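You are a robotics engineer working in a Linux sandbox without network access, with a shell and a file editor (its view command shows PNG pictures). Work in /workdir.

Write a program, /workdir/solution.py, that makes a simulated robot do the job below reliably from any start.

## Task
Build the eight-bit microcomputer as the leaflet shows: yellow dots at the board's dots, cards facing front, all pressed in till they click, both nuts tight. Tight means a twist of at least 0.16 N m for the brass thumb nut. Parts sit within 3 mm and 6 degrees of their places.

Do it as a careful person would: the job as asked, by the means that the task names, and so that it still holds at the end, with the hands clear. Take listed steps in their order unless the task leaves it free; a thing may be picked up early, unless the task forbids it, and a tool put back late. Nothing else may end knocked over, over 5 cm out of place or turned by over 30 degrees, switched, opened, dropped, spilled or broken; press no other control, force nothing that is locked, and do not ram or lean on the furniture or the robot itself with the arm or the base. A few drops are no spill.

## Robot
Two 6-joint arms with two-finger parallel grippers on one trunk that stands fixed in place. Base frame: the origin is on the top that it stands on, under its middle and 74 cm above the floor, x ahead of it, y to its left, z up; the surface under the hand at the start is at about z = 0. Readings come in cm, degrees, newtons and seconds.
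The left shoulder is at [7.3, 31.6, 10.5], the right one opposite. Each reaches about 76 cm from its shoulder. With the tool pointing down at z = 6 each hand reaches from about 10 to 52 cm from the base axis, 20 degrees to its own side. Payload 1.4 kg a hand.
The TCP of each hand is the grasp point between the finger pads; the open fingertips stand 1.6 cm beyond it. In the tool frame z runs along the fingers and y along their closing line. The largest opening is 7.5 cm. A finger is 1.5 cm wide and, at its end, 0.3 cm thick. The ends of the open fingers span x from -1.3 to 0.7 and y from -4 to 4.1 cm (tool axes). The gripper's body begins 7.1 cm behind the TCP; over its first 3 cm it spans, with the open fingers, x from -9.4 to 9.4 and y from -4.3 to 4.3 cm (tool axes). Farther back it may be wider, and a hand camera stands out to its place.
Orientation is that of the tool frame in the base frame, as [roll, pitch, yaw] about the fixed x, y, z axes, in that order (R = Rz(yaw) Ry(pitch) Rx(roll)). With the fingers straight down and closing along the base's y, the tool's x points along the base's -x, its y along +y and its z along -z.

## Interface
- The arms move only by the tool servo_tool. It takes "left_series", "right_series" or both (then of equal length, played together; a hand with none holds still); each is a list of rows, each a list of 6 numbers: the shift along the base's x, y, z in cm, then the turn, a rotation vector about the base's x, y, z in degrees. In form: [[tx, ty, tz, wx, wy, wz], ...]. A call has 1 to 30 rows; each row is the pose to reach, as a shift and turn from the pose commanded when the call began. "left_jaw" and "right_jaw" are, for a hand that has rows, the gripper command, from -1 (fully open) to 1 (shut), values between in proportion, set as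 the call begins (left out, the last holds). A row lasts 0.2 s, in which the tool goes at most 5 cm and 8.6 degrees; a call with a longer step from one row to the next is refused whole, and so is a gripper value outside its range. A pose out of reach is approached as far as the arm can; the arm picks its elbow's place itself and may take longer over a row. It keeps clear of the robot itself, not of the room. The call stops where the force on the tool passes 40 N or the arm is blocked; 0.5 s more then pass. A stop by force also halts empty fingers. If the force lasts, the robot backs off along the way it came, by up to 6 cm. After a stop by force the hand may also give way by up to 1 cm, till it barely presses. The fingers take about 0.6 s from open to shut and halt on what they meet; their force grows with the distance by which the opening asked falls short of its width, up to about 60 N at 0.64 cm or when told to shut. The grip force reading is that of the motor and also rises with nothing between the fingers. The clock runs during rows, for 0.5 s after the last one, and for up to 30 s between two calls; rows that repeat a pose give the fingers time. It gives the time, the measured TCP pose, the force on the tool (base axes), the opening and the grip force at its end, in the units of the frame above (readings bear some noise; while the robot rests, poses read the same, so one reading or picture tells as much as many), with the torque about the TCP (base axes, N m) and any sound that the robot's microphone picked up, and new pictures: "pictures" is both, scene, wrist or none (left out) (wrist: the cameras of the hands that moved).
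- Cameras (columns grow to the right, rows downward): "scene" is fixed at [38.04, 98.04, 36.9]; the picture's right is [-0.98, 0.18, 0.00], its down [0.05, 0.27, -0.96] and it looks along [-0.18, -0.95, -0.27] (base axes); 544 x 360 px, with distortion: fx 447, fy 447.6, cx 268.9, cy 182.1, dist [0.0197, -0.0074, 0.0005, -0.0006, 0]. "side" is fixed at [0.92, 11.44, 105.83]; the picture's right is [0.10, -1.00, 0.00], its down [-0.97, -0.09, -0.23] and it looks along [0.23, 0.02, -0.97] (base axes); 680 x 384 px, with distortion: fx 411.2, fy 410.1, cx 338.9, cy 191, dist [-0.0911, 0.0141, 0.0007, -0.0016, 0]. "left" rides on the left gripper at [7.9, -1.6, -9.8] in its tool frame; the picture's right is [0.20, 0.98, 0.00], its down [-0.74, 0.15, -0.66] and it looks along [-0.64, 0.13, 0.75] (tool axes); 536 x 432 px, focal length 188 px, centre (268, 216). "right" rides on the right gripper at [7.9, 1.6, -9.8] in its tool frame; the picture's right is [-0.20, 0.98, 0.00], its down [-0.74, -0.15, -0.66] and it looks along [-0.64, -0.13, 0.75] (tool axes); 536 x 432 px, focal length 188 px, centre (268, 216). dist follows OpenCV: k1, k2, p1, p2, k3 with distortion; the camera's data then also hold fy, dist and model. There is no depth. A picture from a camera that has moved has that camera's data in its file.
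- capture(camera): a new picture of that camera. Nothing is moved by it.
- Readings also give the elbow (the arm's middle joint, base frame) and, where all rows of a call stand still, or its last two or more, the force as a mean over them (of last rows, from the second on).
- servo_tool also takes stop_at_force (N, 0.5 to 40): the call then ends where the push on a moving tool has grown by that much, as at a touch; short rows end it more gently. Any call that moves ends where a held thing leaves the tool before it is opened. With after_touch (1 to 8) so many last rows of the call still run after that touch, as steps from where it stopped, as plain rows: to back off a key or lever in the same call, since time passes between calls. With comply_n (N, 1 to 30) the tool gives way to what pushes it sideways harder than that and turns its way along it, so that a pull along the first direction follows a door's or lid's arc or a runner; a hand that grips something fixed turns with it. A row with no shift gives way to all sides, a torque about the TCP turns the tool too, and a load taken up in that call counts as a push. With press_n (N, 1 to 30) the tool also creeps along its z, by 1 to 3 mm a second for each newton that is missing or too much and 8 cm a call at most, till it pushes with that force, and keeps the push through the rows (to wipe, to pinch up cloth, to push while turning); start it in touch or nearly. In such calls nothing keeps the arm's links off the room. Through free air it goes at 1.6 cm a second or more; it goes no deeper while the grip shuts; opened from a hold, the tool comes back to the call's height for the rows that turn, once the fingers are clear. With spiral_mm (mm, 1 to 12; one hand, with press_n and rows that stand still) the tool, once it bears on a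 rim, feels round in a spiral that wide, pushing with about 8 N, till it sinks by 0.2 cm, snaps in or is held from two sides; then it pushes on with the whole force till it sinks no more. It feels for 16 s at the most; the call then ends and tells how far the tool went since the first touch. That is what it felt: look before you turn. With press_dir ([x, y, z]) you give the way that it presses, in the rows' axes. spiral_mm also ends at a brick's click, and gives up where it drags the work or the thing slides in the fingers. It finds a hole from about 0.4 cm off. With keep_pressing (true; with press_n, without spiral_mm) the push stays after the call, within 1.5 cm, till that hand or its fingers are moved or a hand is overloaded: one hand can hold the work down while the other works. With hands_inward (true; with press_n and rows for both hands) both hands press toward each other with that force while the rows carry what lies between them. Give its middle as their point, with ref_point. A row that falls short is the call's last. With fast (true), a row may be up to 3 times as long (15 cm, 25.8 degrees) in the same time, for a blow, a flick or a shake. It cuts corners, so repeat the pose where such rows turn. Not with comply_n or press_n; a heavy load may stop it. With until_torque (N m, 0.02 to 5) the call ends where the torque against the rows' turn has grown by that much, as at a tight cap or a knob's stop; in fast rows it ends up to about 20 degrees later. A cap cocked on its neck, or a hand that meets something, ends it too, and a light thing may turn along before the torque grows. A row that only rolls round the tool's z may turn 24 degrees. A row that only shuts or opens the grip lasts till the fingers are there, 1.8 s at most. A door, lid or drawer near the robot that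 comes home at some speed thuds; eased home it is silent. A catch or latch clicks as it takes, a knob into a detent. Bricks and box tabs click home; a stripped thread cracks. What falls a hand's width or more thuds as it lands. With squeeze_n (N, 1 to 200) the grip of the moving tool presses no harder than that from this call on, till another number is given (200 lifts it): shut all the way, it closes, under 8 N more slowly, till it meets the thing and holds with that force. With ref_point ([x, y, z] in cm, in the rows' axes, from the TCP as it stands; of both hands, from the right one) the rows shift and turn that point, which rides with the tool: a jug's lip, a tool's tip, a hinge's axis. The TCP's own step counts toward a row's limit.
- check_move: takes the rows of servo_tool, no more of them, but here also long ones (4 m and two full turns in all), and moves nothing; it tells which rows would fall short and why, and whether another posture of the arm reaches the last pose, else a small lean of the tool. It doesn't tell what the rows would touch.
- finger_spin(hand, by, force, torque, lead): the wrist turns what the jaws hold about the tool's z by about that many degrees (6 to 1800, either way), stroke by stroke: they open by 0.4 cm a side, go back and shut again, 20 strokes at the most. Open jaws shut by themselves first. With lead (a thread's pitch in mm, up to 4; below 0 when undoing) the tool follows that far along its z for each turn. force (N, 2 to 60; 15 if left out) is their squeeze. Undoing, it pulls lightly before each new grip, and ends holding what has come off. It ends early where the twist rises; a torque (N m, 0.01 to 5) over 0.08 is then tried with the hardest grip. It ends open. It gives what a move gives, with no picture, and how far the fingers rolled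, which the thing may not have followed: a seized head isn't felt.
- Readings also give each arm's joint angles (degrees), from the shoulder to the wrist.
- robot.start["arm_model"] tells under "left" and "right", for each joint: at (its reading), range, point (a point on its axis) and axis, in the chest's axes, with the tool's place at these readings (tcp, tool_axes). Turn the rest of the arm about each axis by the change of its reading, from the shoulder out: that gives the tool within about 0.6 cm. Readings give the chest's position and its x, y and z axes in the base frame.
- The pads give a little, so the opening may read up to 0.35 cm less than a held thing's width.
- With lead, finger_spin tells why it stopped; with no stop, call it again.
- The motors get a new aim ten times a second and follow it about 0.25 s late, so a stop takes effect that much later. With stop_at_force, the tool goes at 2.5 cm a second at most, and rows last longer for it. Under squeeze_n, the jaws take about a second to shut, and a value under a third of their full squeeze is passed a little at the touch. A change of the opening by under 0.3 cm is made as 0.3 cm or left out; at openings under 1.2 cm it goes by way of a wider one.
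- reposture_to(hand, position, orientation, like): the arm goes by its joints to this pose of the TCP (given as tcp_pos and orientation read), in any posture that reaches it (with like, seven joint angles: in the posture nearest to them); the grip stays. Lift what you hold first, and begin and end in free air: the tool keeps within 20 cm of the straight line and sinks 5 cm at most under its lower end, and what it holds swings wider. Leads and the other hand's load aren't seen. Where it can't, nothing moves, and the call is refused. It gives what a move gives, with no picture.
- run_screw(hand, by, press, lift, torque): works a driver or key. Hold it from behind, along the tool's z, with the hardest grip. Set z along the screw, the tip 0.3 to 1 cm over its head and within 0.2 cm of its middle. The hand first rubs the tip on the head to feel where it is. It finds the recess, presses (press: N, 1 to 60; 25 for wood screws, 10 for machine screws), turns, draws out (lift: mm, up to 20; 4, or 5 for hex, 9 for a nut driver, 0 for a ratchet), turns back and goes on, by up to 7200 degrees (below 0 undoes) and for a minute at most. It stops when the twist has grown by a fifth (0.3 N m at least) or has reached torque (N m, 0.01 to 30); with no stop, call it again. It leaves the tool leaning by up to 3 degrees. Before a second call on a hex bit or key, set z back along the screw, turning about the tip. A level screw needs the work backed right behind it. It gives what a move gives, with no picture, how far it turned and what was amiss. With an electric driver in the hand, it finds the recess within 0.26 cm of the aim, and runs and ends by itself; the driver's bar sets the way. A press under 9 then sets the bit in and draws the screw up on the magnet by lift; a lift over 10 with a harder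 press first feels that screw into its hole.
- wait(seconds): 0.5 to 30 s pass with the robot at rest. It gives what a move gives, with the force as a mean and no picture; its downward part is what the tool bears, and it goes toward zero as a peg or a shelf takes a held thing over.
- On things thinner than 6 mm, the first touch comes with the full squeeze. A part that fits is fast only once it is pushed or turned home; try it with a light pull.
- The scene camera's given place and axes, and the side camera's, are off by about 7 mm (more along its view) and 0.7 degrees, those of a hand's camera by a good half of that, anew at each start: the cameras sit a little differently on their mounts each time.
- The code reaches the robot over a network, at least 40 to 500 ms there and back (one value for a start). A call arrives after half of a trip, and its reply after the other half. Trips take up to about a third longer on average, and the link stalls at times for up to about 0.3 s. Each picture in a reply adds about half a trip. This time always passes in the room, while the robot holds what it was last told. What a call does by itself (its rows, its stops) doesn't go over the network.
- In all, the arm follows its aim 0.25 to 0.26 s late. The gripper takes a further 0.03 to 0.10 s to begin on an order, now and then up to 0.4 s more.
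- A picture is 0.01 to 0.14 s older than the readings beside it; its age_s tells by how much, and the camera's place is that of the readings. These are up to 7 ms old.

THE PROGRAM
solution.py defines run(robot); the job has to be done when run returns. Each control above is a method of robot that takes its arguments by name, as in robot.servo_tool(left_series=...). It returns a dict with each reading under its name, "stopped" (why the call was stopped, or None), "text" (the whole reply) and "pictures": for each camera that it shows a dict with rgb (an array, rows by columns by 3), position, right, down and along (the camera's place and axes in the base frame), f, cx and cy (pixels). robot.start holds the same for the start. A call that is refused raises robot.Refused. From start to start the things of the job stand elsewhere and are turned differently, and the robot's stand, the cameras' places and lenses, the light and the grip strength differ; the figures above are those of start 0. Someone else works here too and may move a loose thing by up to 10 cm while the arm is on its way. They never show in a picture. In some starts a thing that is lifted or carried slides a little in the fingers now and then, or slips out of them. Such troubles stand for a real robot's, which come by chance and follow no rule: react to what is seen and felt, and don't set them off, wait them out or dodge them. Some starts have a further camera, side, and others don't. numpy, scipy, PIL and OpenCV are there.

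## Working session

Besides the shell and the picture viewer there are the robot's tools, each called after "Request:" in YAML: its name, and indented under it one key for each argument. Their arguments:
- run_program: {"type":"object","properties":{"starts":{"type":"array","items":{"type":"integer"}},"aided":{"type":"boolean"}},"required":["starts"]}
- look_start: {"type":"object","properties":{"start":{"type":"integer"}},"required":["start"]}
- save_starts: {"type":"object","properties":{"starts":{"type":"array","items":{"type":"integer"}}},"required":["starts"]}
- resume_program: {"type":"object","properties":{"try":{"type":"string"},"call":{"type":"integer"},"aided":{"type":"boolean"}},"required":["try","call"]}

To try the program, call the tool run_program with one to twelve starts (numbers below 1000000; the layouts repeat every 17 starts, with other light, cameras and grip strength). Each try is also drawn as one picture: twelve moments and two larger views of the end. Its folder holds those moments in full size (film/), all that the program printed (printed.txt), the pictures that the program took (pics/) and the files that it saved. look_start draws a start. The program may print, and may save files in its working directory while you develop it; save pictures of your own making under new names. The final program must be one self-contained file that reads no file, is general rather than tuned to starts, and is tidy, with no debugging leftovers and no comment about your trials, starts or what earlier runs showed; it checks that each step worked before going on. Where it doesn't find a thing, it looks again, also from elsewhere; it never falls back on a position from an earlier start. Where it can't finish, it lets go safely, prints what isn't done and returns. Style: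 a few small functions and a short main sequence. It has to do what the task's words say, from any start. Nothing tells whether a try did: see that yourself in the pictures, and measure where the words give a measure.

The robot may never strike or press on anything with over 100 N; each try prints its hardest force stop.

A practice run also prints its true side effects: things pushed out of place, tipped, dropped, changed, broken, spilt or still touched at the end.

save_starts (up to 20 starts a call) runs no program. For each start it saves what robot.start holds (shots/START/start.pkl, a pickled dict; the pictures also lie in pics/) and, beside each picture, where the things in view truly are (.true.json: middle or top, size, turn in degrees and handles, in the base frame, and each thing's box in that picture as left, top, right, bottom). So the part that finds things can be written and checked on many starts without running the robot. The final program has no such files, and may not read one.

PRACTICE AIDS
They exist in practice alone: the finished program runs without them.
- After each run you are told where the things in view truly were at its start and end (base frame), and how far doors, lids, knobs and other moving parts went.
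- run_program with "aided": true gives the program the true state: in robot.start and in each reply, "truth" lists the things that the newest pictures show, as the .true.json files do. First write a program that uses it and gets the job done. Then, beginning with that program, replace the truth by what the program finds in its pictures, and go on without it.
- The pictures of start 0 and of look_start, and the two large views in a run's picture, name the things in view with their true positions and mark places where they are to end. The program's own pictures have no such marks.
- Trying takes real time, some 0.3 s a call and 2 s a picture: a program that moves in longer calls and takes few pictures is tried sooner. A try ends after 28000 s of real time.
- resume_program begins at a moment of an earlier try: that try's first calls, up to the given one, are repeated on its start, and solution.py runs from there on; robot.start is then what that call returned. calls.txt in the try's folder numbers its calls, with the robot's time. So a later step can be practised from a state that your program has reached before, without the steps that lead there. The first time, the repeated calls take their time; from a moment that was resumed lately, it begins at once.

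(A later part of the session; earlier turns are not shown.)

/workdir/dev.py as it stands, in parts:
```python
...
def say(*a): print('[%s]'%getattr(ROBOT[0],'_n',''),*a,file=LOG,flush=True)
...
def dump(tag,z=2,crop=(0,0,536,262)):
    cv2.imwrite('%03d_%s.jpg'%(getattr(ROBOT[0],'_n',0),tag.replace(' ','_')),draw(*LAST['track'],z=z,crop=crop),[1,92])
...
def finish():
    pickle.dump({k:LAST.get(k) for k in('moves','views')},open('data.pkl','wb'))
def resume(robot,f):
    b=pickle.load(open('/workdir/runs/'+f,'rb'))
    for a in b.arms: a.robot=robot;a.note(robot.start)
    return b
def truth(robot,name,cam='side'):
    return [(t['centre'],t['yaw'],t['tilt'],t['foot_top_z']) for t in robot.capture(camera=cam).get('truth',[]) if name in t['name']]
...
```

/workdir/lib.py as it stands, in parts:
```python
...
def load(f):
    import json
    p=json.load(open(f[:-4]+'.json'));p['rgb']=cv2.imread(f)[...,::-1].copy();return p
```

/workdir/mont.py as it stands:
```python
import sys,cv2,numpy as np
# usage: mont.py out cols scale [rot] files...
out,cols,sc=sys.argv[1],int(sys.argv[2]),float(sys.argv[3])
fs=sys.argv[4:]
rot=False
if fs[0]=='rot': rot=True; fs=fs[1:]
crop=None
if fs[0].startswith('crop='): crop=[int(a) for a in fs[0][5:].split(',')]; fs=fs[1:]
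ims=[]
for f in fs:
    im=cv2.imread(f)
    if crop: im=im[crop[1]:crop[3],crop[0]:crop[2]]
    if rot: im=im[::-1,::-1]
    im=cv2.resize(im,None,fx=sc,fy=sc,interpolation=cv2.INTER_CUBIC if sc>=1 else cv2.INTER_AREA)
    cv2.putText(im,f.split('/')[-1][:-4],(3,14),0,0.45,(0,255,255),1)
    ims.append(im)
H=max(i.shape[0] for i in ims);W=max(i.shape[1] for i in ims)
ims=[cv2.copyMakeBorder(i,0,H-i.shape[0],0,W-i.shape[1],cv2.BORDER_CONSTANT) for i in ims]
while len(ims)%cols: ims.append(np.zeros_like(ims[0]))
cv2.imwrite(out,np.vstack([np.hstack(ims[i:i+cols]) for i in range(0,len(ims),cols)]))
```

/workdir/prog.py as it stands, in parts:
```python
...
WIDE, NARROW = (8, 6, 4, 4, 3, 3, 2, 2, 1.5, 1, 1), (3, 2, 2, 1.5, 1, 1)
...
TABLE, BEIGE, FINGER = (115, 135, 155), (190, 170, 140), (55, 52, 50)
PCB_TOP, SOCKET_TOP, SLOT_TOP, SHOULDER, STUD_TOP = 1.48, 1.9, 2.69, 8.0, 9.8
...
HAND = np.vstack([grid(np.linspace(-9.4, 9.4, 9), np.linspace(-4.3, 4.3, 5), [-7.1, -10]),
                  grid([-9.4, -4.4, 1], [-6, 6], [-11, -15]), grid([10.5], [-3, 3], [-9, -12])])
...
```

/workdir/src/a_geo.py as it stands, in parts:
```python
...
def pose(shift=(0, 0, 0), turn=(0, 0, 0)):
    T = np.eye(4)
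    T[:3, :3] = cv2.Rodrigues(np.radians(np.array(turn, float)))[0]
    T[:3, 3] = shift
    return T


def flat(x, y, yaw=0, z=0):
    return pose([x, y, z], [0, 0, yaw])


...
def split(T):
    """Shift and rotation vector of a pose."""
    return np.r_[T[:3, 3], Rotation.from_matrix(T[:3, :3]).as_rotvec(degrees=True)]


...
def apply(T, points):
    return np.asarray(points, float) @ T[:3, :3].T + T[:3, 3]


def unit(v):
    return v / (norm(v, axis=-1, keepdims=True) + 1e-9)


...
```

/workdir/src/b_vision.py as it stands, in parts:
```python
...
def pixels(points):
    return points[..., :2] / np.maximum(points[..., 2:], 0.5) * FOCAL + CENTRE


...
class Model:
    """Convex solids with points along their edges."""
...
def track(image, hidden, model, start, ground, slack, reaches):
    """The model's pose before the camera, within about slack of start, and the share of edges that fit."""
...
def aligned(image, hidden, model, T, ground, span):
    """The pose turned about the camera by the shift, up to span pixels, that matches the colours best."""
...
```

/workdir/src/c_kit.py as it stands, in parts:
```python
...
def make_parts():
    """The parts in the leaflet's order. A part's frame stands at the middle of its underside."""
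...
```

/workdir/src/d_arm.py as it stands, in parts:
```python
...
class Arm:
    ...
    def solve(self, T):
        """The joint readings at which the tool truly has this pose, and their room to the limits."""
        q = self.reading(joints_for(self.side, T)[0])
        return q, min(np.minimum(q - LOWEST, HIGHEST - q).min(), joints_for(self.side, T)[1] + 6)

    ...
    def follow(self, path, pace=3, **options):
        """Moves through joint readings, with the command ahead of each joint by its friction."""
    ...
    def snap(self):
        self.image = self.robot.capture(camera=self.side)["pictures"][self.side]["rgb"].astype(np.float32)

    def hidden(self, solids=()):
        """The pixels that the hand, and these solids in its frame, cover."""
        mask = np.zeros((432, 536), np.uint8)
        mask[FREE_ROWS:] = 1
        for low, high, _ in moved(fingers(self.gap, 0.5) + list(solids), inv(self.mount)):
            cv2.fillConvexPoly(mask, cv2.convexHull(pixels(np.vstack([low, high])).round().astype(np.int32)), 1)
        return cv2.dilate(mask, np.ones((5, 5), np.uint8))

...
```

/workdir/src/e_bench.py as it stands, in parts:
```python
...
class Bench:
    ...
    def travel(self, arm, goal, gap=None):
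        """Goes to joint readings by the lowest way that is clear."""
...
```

Request:
run_program:
  starts: [4]
  aided: true

```text
start 4: the program ran to its end; ended at 124 s after 68 calls; force stops 0; side effects: none; picture: runs/010_start4/film.png
truly, at the start (base frame, cm): green main board middle [29.9, 17.7, 4.9], turned -83.0 degrees; hold-down bar middle [46.4, 16.1, 0.5], turned -11.0 degrees; white processor chip middle [36.3, -8.7, 0.8], turned -88.0 degrees; black memory chip middle [26.9, -15.8, 0.8], turned -88.0 degrees; black memory chip middle [31.5, -8.5, 0.8], turned -88.0 degrees; grey window chip middle [21.9, -8.8, 0.8], turned -88.0 degrees; purple timer chip middle [31.7, -15.7, 0.8], turned -88.0 degrees; silver clock module middle [36.5, -16.1, 0.9], turned -88.0 degrees; blue relay middle [22.1, -16.0, 1.3], turned -88.0 degrees; red circuit card middle [41.2, 44.2, 3.9], turned -82.0 degrees; yellow circuit card middle [32.9, 42.9, 3.9], turned -82.0 degrees; blue circuit card middle [49.5, 45.4, 3.9], turned -82.0 degrees; white circuit card middle [45.4, 44.8, 3.9], turned -82.0 degrees; black circuit card middle [37.1, 43.5, 3.9], turned -82.0 degrees; brass thumb nut middle [41.3, -15.1, 1.1], turned -88.0 degrees; brass thumb nut middle [41.0, -7.9, 1.1], turned -88.0 degrees
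truly, at the end (base frame, cm): green main board middle [29.9, 17.7, 4.9], turned -83.0 degrees; hold-down bar middle [46.4, 16.1, 0.5], turned -11.0 degrees; white processor chip middle [36.3, -8.7, 0.8], turned -88.0 degrees; black memory chip middle [26.9, -15.8, 0.8], turned -88.0 degrees; black memory chip middle [31.5, -8.5, 0.8], turned -88.0 degrees; grey window chip middle [21.9, -8.8, 0.8], turned -88.0 degrees; purple timer chip middle [31.7, -15.7, 0.8], turned -88.0 degrees; silver clock module middle [36.5, -16.1, 0.9], turned -88.0 degrees; blue relay middle [22.1, -16.0, 1.3], turned -88.0 degrees; red circuit card middle [34.3, 24.2, 5.5], turned -82.0 degrees; yellow circuit card middle [32.9, 42.9, 3.9], turned -82.0 degrees; blue circuit card middle [49.5, 45.4, 3.9], turned -82.0 degrees; white circuit card middle [45.4, 44.8, 3.9], turned -82.0 degrees; black circuit card middle [37.1, 43.5, 3.9], turned -82.0 degrees; brass thumb nut middle [41.3, -15.1, 1.1], turned -88.0 degrees; brass thumb nut middle [41.0, -7.9, 1.1], turned -88.0 degrees
```

```bash
cd /workdir/runs/010_start4; cat log.txt | cut -c1-220; ls *.jpg
```

```text
[5] right -60 [59.88  0.24 92.33 76.44 90.04 -0.31]
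[7] right -25 [24.88  1.57 93.37 76.56 90.23  0.18]
[9] right 10 [-10.41   0.41  92.17  76.72  89.93  -0.89]
[11] right 45 [-45.23   1.55  91.97  76.59  90.23   0.17]
[11] fingers 0.347292187669803 [ 0.36 -0.47  0.76  0.    0.   -0.  ]
[16] left -60 [-60.35   0.15  92.5   76.54  90.85  -0.24]
[18] left -25 [-24.51   1.38  92.41  76.5   89.98   0.49]
[20] left 10 [ 9.97  0.09 92.52 76.49 89.4  -0.52]
[22] left 45 [45.36  1.69 92.76 76.75 90.17  0.46]
[22] fingers 0.3614666555073118 [-0.06 -0.   -0.5  -0.   -0.    0.  ]
[24]  see rack (48,) q 0.38 [-0.29  0.51  0.02 -0.04 -0.01  1.8 ]
[24] [-0.   -0.43 -0.4  -0.76  0.02 -0.   -0.06 -0.06 -0.07  0.  ] [  0.     0.     0.     0.     0.     0.    41.79  44.57 -80.2 ]
[26]  see board (48,) q 0.57 [ 0.07  0.52  0.01 -0.19  0.13  2.06]
[26] [ 0.   -0.42 -0.4  -1.    0.03  0.04 -0.07 -0.05 -0.   -0.  ] [ 30.48  17.66 -80.94   0.     0.     0.    41.87  44.61 -80.23]
[28]  see board (48,) q 0.51 [-0.09  0.05  0.09  0.08 -0.09 -0.69]
[28] [ 0.1  -0.37 -0.32 -1.15  0.14  0.96 -0.07 -0.05 -0.   -0.  ] [ 30.52  17.75 -81.73   0.     0.     0.    41.92  44.55 -81.06]
[31]  see rack (24,) q 0.33 [-0.02  0.21  0.01  0.49  0.25 -0.56]
[31] [ 0.13 -0.49 -0.53 -0.98  0.24  1.18  0.4  -0.13 -0.43 -0.01]
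[33]  settle 2 [ 0.11  0.01 -0.02] [0.09 0.22 0.1 ] bias [-0.29 -0.16 -0.07  0.35  0.01 -0.39]
[34]  see rack () q 0.30 [-0.05 -0.01  0.   -0.13  0.45 -0.03]
[34]  see red card q 0.25 [ 0.03  0.12 -0.    1.04  0.    0.13]
[35]  settle 1 [ 0.04 -0.01  0.  ] [ 0.2   0.08 -0.1 ] bias [-0.29 -0.16 -0.07  0.35  0.01 -0.39]
[36]  see rack () q 0.30 [ 0.04 -0.01  0.   -0.12  0.02  0.02]
[36]  see red card q 0.19 [-0. -0. -0. -0.  0.  0.]
[38] gap 0.74 52.9 [ 0.01  0.03 -0.03 -0.02  0.07 -0.08]
[40]  see red card q 0.23 [ 0.07 -0.09 -0.01 -0.79 -0.16 -0.42]
[43]  see board (24,) q 0.44 [-0.05  0.09 -0.13  0.39  0.38 -0.51]
[43]  see red card q 0.23 [ 0.   -0.16 -0.01 -1.33  0.16 -0.15]
[43] [ 0.1  -0.57 -0.44 -0.98  0.38  1.23  0.39 -0.12 -0.33  0.03]
[45]  settle 2 [ 0.04  0.03 -0.09] [ 0.07 -0.28 -0.16] bias [-0.02 -0.35  0.07  0.32 -0.02 -0.06]
[46]  see board () q 0.41 [ 0.03  0.16 -0.01  0.12 -0.21  0.33]
[46]  see red card q 0.20 [-0. -0.  0. -0. -0.  0.]
[46] rel [-0.02 -0.07  1.33 -0.18 -0.08 -0.18]
[46] saved
[47]  settle 1 [ 0.04 -0.04 -0.05] [ 0.09 -0.17 -0.03] bias [-0.02 -0.35  0.07  0.32 -0.02 -0.06]
[48]     0 rel [-0.01  0.13  1.16  0.02 -0.27  0.02] [-0.6 -0.7  2.2]
[49]     1 rel [ 0.    0.16  0.93  0.02 -0.27  0.02] [-0.9  0.   2.2]
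[50]     2 rel [-0.03  0.04  0.58 -0.08 -0.17  0.02] [-0.2 -0.2  2.6]
[51]     3 rel [-0.03  0.04  0.57 -0.08 -0.17  0.02] [ 1.3 -2.3  5.8]
[52]     4 rel [-0.04  0.04  0.56 -0.08 -0.17  0.02] [ 1.1 -2.2  8.9]
[53]     5 rel [-0.03  0.04  0.55 -0.08 -0.17  0.02] [ 2.  -2.5 10.5]
[54]     6 rel [-0.03  0.04  0.54  0.02 -0.17  0.02] [ 2.  -3.  11.2]
[55]  see board () q 0.42 [ 0.05 -0.03 -0.09 -0.1   0.06 -0.13]
[55]  see red card q 0.21 [ 0.02  0.05  0.    0.29 -0.06 -0.08]
[56] rel [-0.08  0.1   0.64  0.41 -0.29  0.08] [([34.4, 24.7, 5.6], -82.0, 2, [2.5, 8.7])]
[57]   F 4 rel [-0.03  0.06  0.63  0.32 -0.29 -0.02] [-0.5 -0.1  9.7] [-0.02  0.01 -0.01]
[58]   F 8 rel [ 0.05  0.02  0.62  0.22 -0.4  -0.12] [ 0.  -0.5 12.6] [ 0.02  0.05 -0.04]
[59]   F 12 rel [ 0.07 -0.    0.59  0.12 -0.4  -0.12] [-0.9  0.6 17.1] [-0.14 -0.05 -0.03]
[60]   F 16 rel [ 0.09 -0.02  0.56  0.12 -0.4  -0.12] [-3.5  0.4 19.9] [-0.29 -0.13 -0.09]
[61]   F 20 rel [ 0.07 -0.13  0.35 -0.39 -0.21 -0.22] [-1.8  1.4 22.5] [-0.31 -0.16 -0.08]
[62]   F 24 rel [ 0.03 -0.31  0.11 -0.8  -0.03 -0.21] [-2.9  3.1 26.8] [-0.37 -0.24 -0.06]
[63]   F 28 rel [ 0.02 -0.35  0.06 -0.89 -0.03 -0.31] [-2.1  1.4 31.1] [-0.42 -0.26 -0.03]
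[64]  see board () q 0.40 [ 0.06 -0.54 -0.47 -1.29  0.22 -0.38]
[64]  see red card q 0.21 [ 0.01  0.02 -0.    0.19 -0.09 -0.02]
[65] rel [-0.07  0.12  0.62  0.59 -0.34  0.05] [([34.4, 24.7, 5.6], -82.0, 2, [2.5, 8.7])]
[69]  see board () q 0.43 [-0.04  0.48  0.51  1.37 -0.38  0.18]
[69]  see red card q 0.10 [ 0.  0.  0. -0. -0. -0.]
[69] saved
011_fingers.jpg
022_fingers.jpg
024_rack.jpg
026_board.jpg
028_board.jpg
031_rack.jpg
034_rack.jpg
034_red_card.jpg
036_rack.jpg
036_red_card.jpg
040_red_card.jpg
043_board.jpg
043_red_card.jpg
046_board.jpg
046_red_card.jpg
055_board.jpg
055_red_card.jpg
064_board.jpg
064_red_card.jpg
069_board.jpg
069_red_card.jpg
```

```bash
cd /workdir/runs/010_start4; python3 ../../mont.py ../../v/a.png 2 .95 011_fingers.jpg 022_fingers.jpg 034_rack.jpg 034_red_card.jpg 046_board.jpg 046_red_card.jpg 069_board.jpg 069_red_card.jpg
```

```text
(no output)
```

View /workdir/v/a.png

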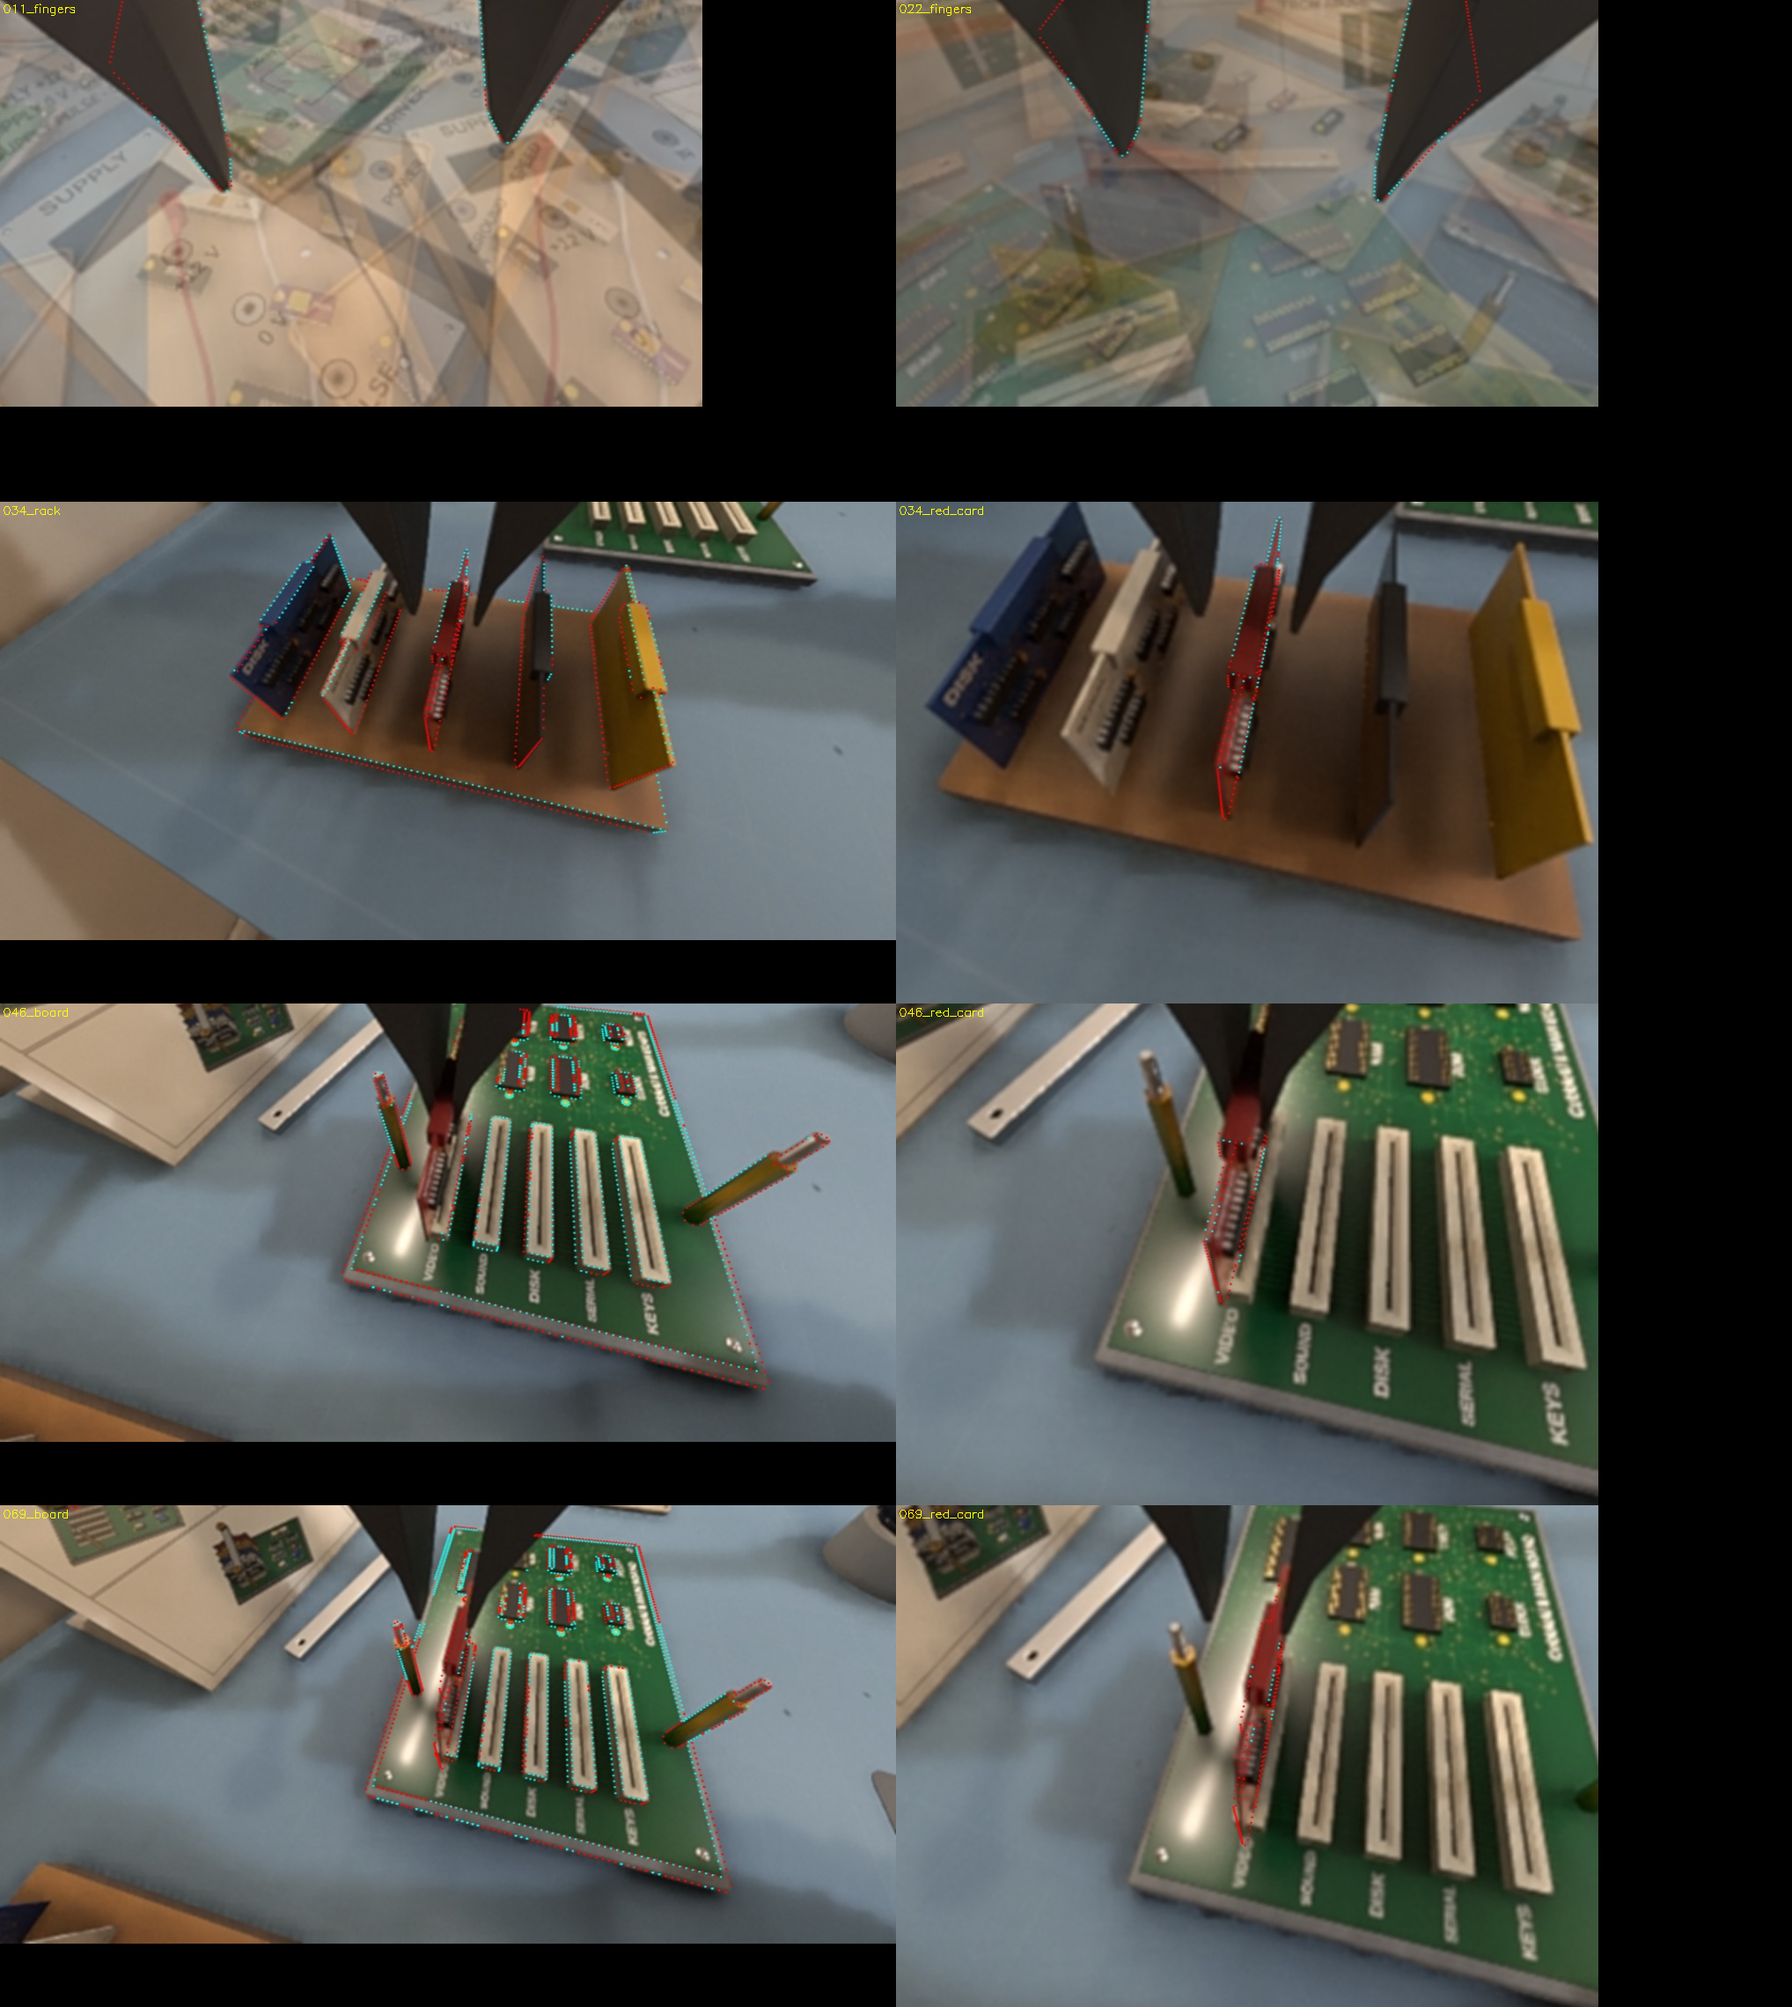

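```bash
cd /workdir; cat > solution.py <<'E'
import sys; sys.path.insert(0,'/workdir')
from dev import *
def aim_at(R,p,eye):
    best=None
    for spin in range(0,360,15):
        z=unit(np.array(p,float)-eye);x=unit(np.cross([0,0,1.],z));C=np.eye(4);C[:3,:3]=np.c_[x,np.cross(z,x),z];C[:3,3]=eye
        T=C@flat(0,0,spin)@pose(turn=[-25,0,0])@inv(R.mount);q,room=R.solve(T)
        low=apply(T,np.vstack([HAND,[[0,4,1.5],[0,-4,1.5]]]))[:,2].min();s=min(room,low-3)
        if best is None or s>best[0]: best=(s,q,spin)
    say('aim',best);return best[1]
def run(robot):
  try:
    b=resume(robot,'010_start4/state_46.pkl');L,R=b.arms;card=L.held
    b.travel(L,L.solve(flat(28,6,0,9)@inv(card.local))[0]);L.snap();V=[]
    R.follow([R.solve(pose([26,-22,18],[0,170,0]))[0]])
    for eye in([28,-10,17],[28,-11,13],[21,-9,14]):
        R.follow([aim_at(R,[28,6,11.5],np.array(eye,float))]);R.snap();V.append((R.image,R.camera,card.pose,R.hidden()))
    pickle.dump(V,open('V.pkl','wb'));say(truth(robot,'red c'),card.pose)
  finally: finish()
E
```

```text
(no output)
```

Request:
resume_program:
  try: "010_start4"
  call: 46
  aided: true

```text
start 4: the program ran to its end; ended at 118 s after 12 calls; force stops 0; side effects: eb red is still touched; picture: runs/011_start4/film.png
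truly, at the start (base frame, cm): green main board middle [29.9, 17.7, 4.9], turned -83.0 degrees; hold-down bar middle [46.4, 16.1, 0.5], turned -11.0 degrees; white processor chip middle [36.3, -8.7, 0.8], turned -88.0 degrees; black memory chip middle [26.9, -15.8, 0.8], turned -88.0 degrees; black memory chip middle [31.5, -8.5, 0.8], turned -88.0 degrees; grey window chip middle [21.9, -8.8, 0.8], turned -88.0 degrees; purple timer chip middle [31.7, -15.7, 0.8], turned -88.0 degrees; silver clock module middle [36.5, -16.1, 0.9], turned -88.0 degrees; blue relay middle [22.1, -16.0, 1.3], turned -88.0 degrees; red circuit card middle [41.2, 44.2, 3.9], turned -82.0 degrees; yellow circuit card middle [32.9, 42.9, 3.9], turned -82.0 degrees; blue circuit card middle [49.5, 45.4, 3.9], turned -82.0 degrees; white circuit card middle [45.4, 44.8, 3.9], turned -82.0 degrees; black circuit card middle [37.1, 43.5, 3.9], turned -82.0 degrees; brass thumb nut middle [41.3, -15.1, 1.1], turned -88.0 degrees; brass thumb nut middle [41.0, -7.9, 1.1], turned -88.0 degrees
truly, at the end (base frame, cm): green main board middle [29.9, 17.7, 4.9], turned -83.0 degrees; hold-down bar middle [46.4, 16.1, 0.5], turned -11.0 degrees; white processor chip middle [36.3, -8.7, 0.8], turned -88.0 degrees; black memory chip middle [26.9, -15.8, 0.8], turned -88.0 degrees; black memory chip middle [31.5, -8.5, 0.8], turned -88.0 degrees; grey window chip middle [21.9, -8.8, 0.8], turned -88.0 degrees; purple timer chip middle [31.7, -15.7, 0.8], turned -88.0 degrees; silver clock module middle [36.5, -16.1, 0.9], turned -88.0 degrees; blue relay middle [22.1, -16.0, 1.3], turned -88.0 degrees; red circuit card middle [28.2, 5.6, 11.8], turned 1.0 degrees; yellow circuit card middle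 [32.9, 42.9, 3.9], turned -82.0 degrees; blue circuit card middle [49.5, 45.4, 3.9], turned -82.0 degrees; white circuit card middle [45.4, 44.8, 3.9], turned -82.0 degrees; black circuit card middle [37.1, 43.5, 3.9], turned -82.0 degrees; brass thumb nut middle [41.3, -15.1, 1.1], turned -88.0 degrees; brass thumb nut middle [41.0, -7.9, 1.1], turned -88.0 degrees
```

```bash
cd /workdir/runs/011_start4; cat log.txt | cut -c1-200; cd /tmp; python3 - <<'E'
import sys;sys.path.insert(0,'/workdir')
from dev import *
V=pickle.load(open('/workdir/runs/011_start4/V.pkl','rb'));card=make_parts()[7];out=[]
M=Model(card.solids[:2],.2)
for img,C,P,hid in V:
    T=aligned(img,hid,M,inv(C)@P,TABLE,48);T,q=track(img,hid,M,T,TABLE,(3,3,3,5,5,5),WIDE);print(q,split(inv(P)@C@T))
    S=60;U,W=np.meshgrid(np.arange(-5.5,5.5,1/S),np.arange(9,-1.5,-1/S));uv=pixels(apply(T,np.stack([U,U*0-.08,W],-1))).astype(np.float32)
    im=cv2.remap(img.astype(np.uint8)[...,::-1].copy(),uv,None,cv2.INTER_CUBIC)
    for x in range(-5,6):
        for z in range(-1,9): cv2.drawMarker(im,(int((x+5.5)*S),int((9-z)*S)),(255,255,0),cv2.MARKER_CROSS,5)
    out.append(im)
cv2.imwrite('/workdir/v/a.png',np.vstack([np.hstack(out),cv2.resize(np.hstack([v[0].astype(np.uint8)[:300,:,::-1] for v in V]),(1980,370))]))
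E
```

```text
[5] aim (np.float64(11.188791017898804), array([ 44.01,  -5.71, 109.64,  31.31,  53.97, -42.36]), 0)
[6]   !! None ['right hand out of reach, approached as far as the arm can: row 24 (row 24: the arm would meet the other arm; short by 0.9 cm and 4.0 degrees)']
[7]   !! None ['right hand out of reach, approached as far as the arm can: row 1 (row 1: the arm would meet the other arm; short by 1.2 cm and 5.0 degrees)']
[8] aim (np.float64(7.25727391834063), array([ 37.1 , -13.3 , 128.54,   7.36,  41.97, -37.1 ]), 0)
[9]   !! None ['right hand out of reach, approached as far as the arm can: row 1 (row 1: the arm would meet the other arm; short by 1.2 cm and 3.0 degrees)']
[10] aim (np.float64(8.280481876429283), array([ 54.95, -21.9 , 133.73,   3.17,  80.94, -15.87]), 0)
[11]   !! None ['right hand out of reach, approached as far as the arm can: row 1 (row 1: the arm would meet the other arm; short by 0.3 cm and 3.0 degrees)']
[13] [([28.2, 5.6, 11.8], 1.0, 2, [8.6, 15.0])] [[ 1.   -0.01 -0.02 28.74]
 [ 0.01  1.    0.02  5.44]
 [ 0.02 -0.02  1.    8.66]
 [ 0.    0.    0.    1.  ]]
0.4591661250489142 [-0.96  1.67  1.31  9.65  0.22 -0.04]
0.4617790718954751 [-0.9   1.61  1.3   9.61  0.28  0.36]
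0.44471597305815824 [-0.93  1.65  1.3   9.31  0.13 -0.39]
```

View /workdir/v/a.png

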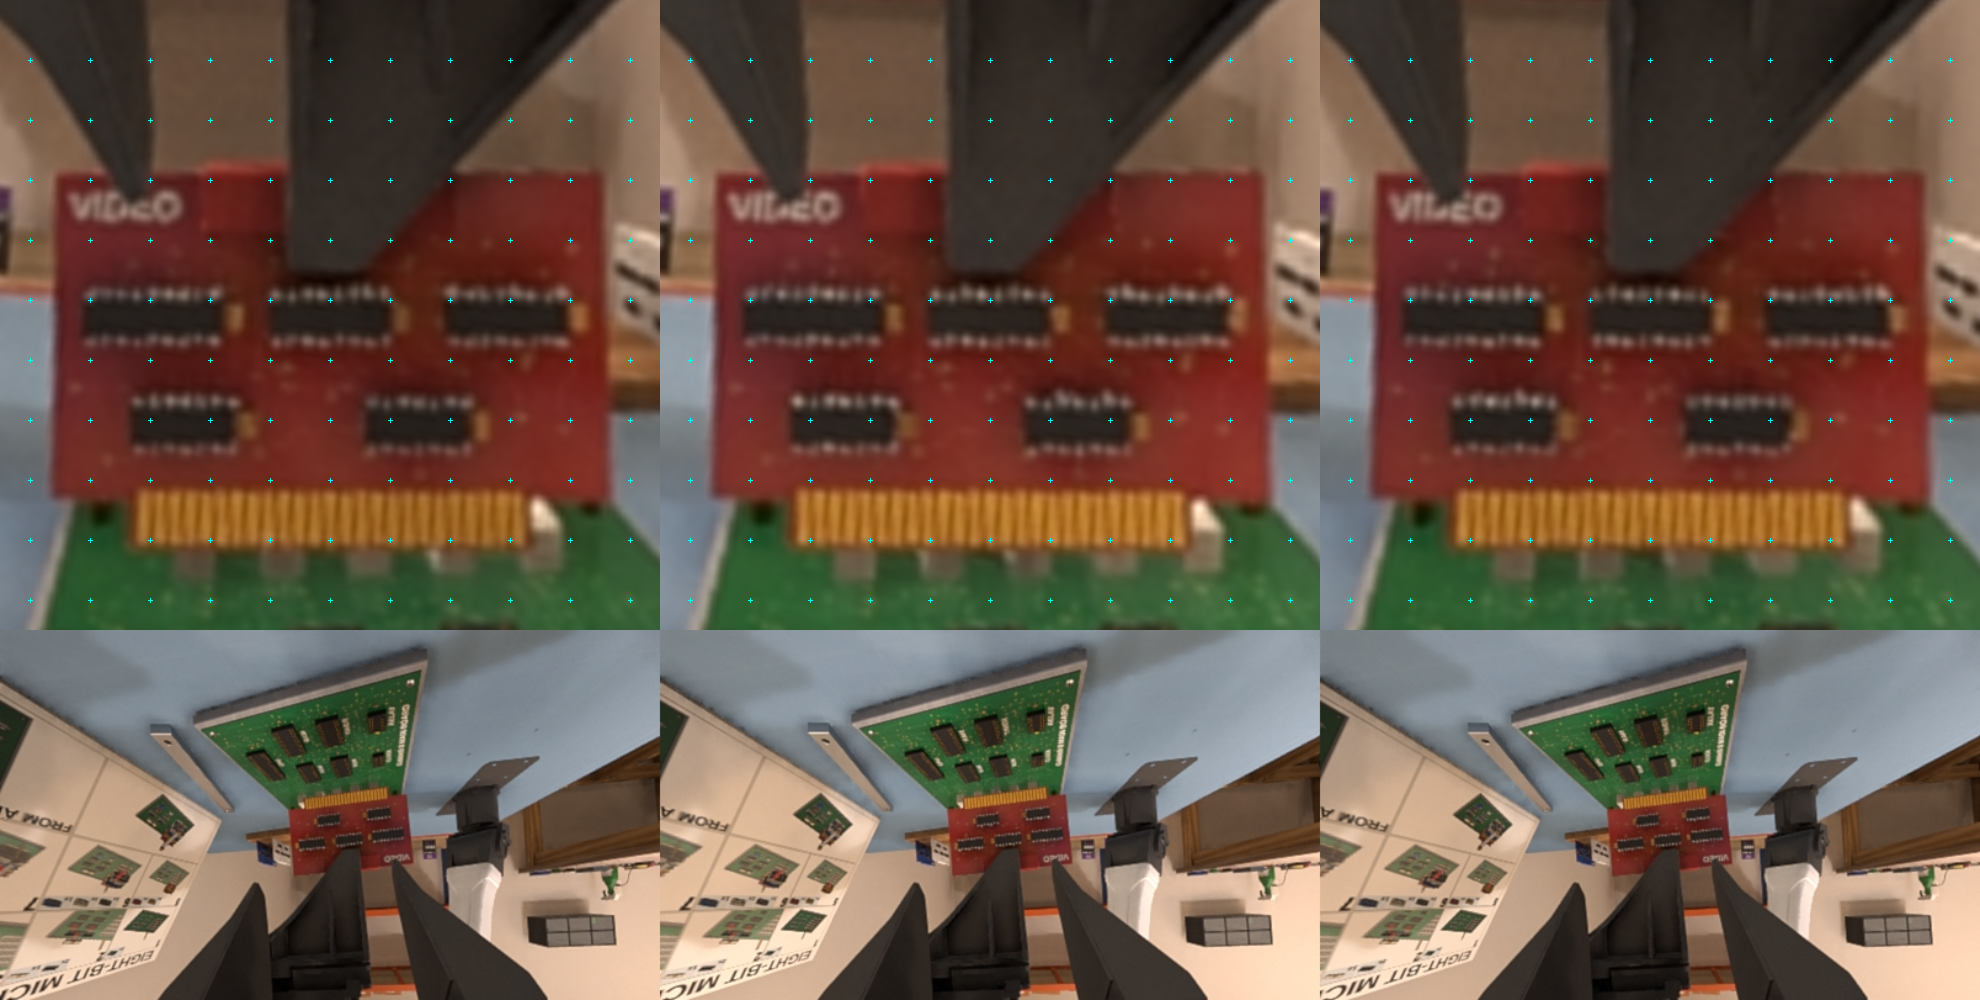

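```bash
cd /tmp; ls /workdir/runs/010_start4/film /workdir/runs/010_start4/pics | tr '\n' ' '; python3 - <<'E'
import sys;sys.path.insert(0,'/workdir')
from dev import *
import json,glob
D=pickle.load(open('/workdir/runs/010_start4/data.pkl','rb'))['views']
out=[]
for v in D:
    if v['stand']!='board' or v['n'] not in(28,46,69): continue
    S=80;U,W=np.meshgrid(np.arange(-10.5,-1.9,1/S),np.arange(3.6,-6.2,-1/S));uv=pixels(apply(v['T'],np.stack([U,W,U*0+SLOT_TOP],-1))).astype(np.float32)
    im=cv2.remap(v['image'][...,::-1].copy(),uv,None,cv2.INTER_CUBIC)
    for x in np.arange(-4,4.1,.5):
        for y in(-5.2,-2.6,0,2.6): cv2.drawMarker(im,(int((x-6.2+10.5)*S),int((3.6-y)*S)),(255,0,255),cv2.MARKER_CROSS,5)
    out.append(im)
cv2.imwrite('/workdir/v/a.png',np.hstack(out))
E
```

```text
/workdir/runs/010_start4/film: 00_0s.png 01_14s.png 02_19s.png 03_32s.png 04_45s.png 05_62s.png 06_68s.png 07_81s.png 08_95s.png 09_107s.png 10_113s.png 11_124s.png  /workdir/runs/010_start4/pics: 000_left.json 000_left.png 000_right.json 000_right.png 000_scene.json 000_scene.png 000_side.json 000_side.png 005_right.json 005_right.png 007_right.json 007_right.png 010_right.json 010_right.png 012_right.json 012_right.png 019_left.json 019_left.png 021_left.json 021_left.png 024_left.json 024_left.png 027_left.json 027_left.png 029_left.json 029_left.png 032_left.json 032_left.png 034_left.json 034_left.png 038_left.json 038_left.png 042_left.json 042_left.png 045_left.json 045_left.png 050_left.json 050_left.png 054_left.json 054_left.png 058_left.json 058_left.png 069_left.json 069_left.png 070_left.json 070_left.png 080_left.json 080_left.png 081_left.json 081_left.png 086_left.json 086_left.png 
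```

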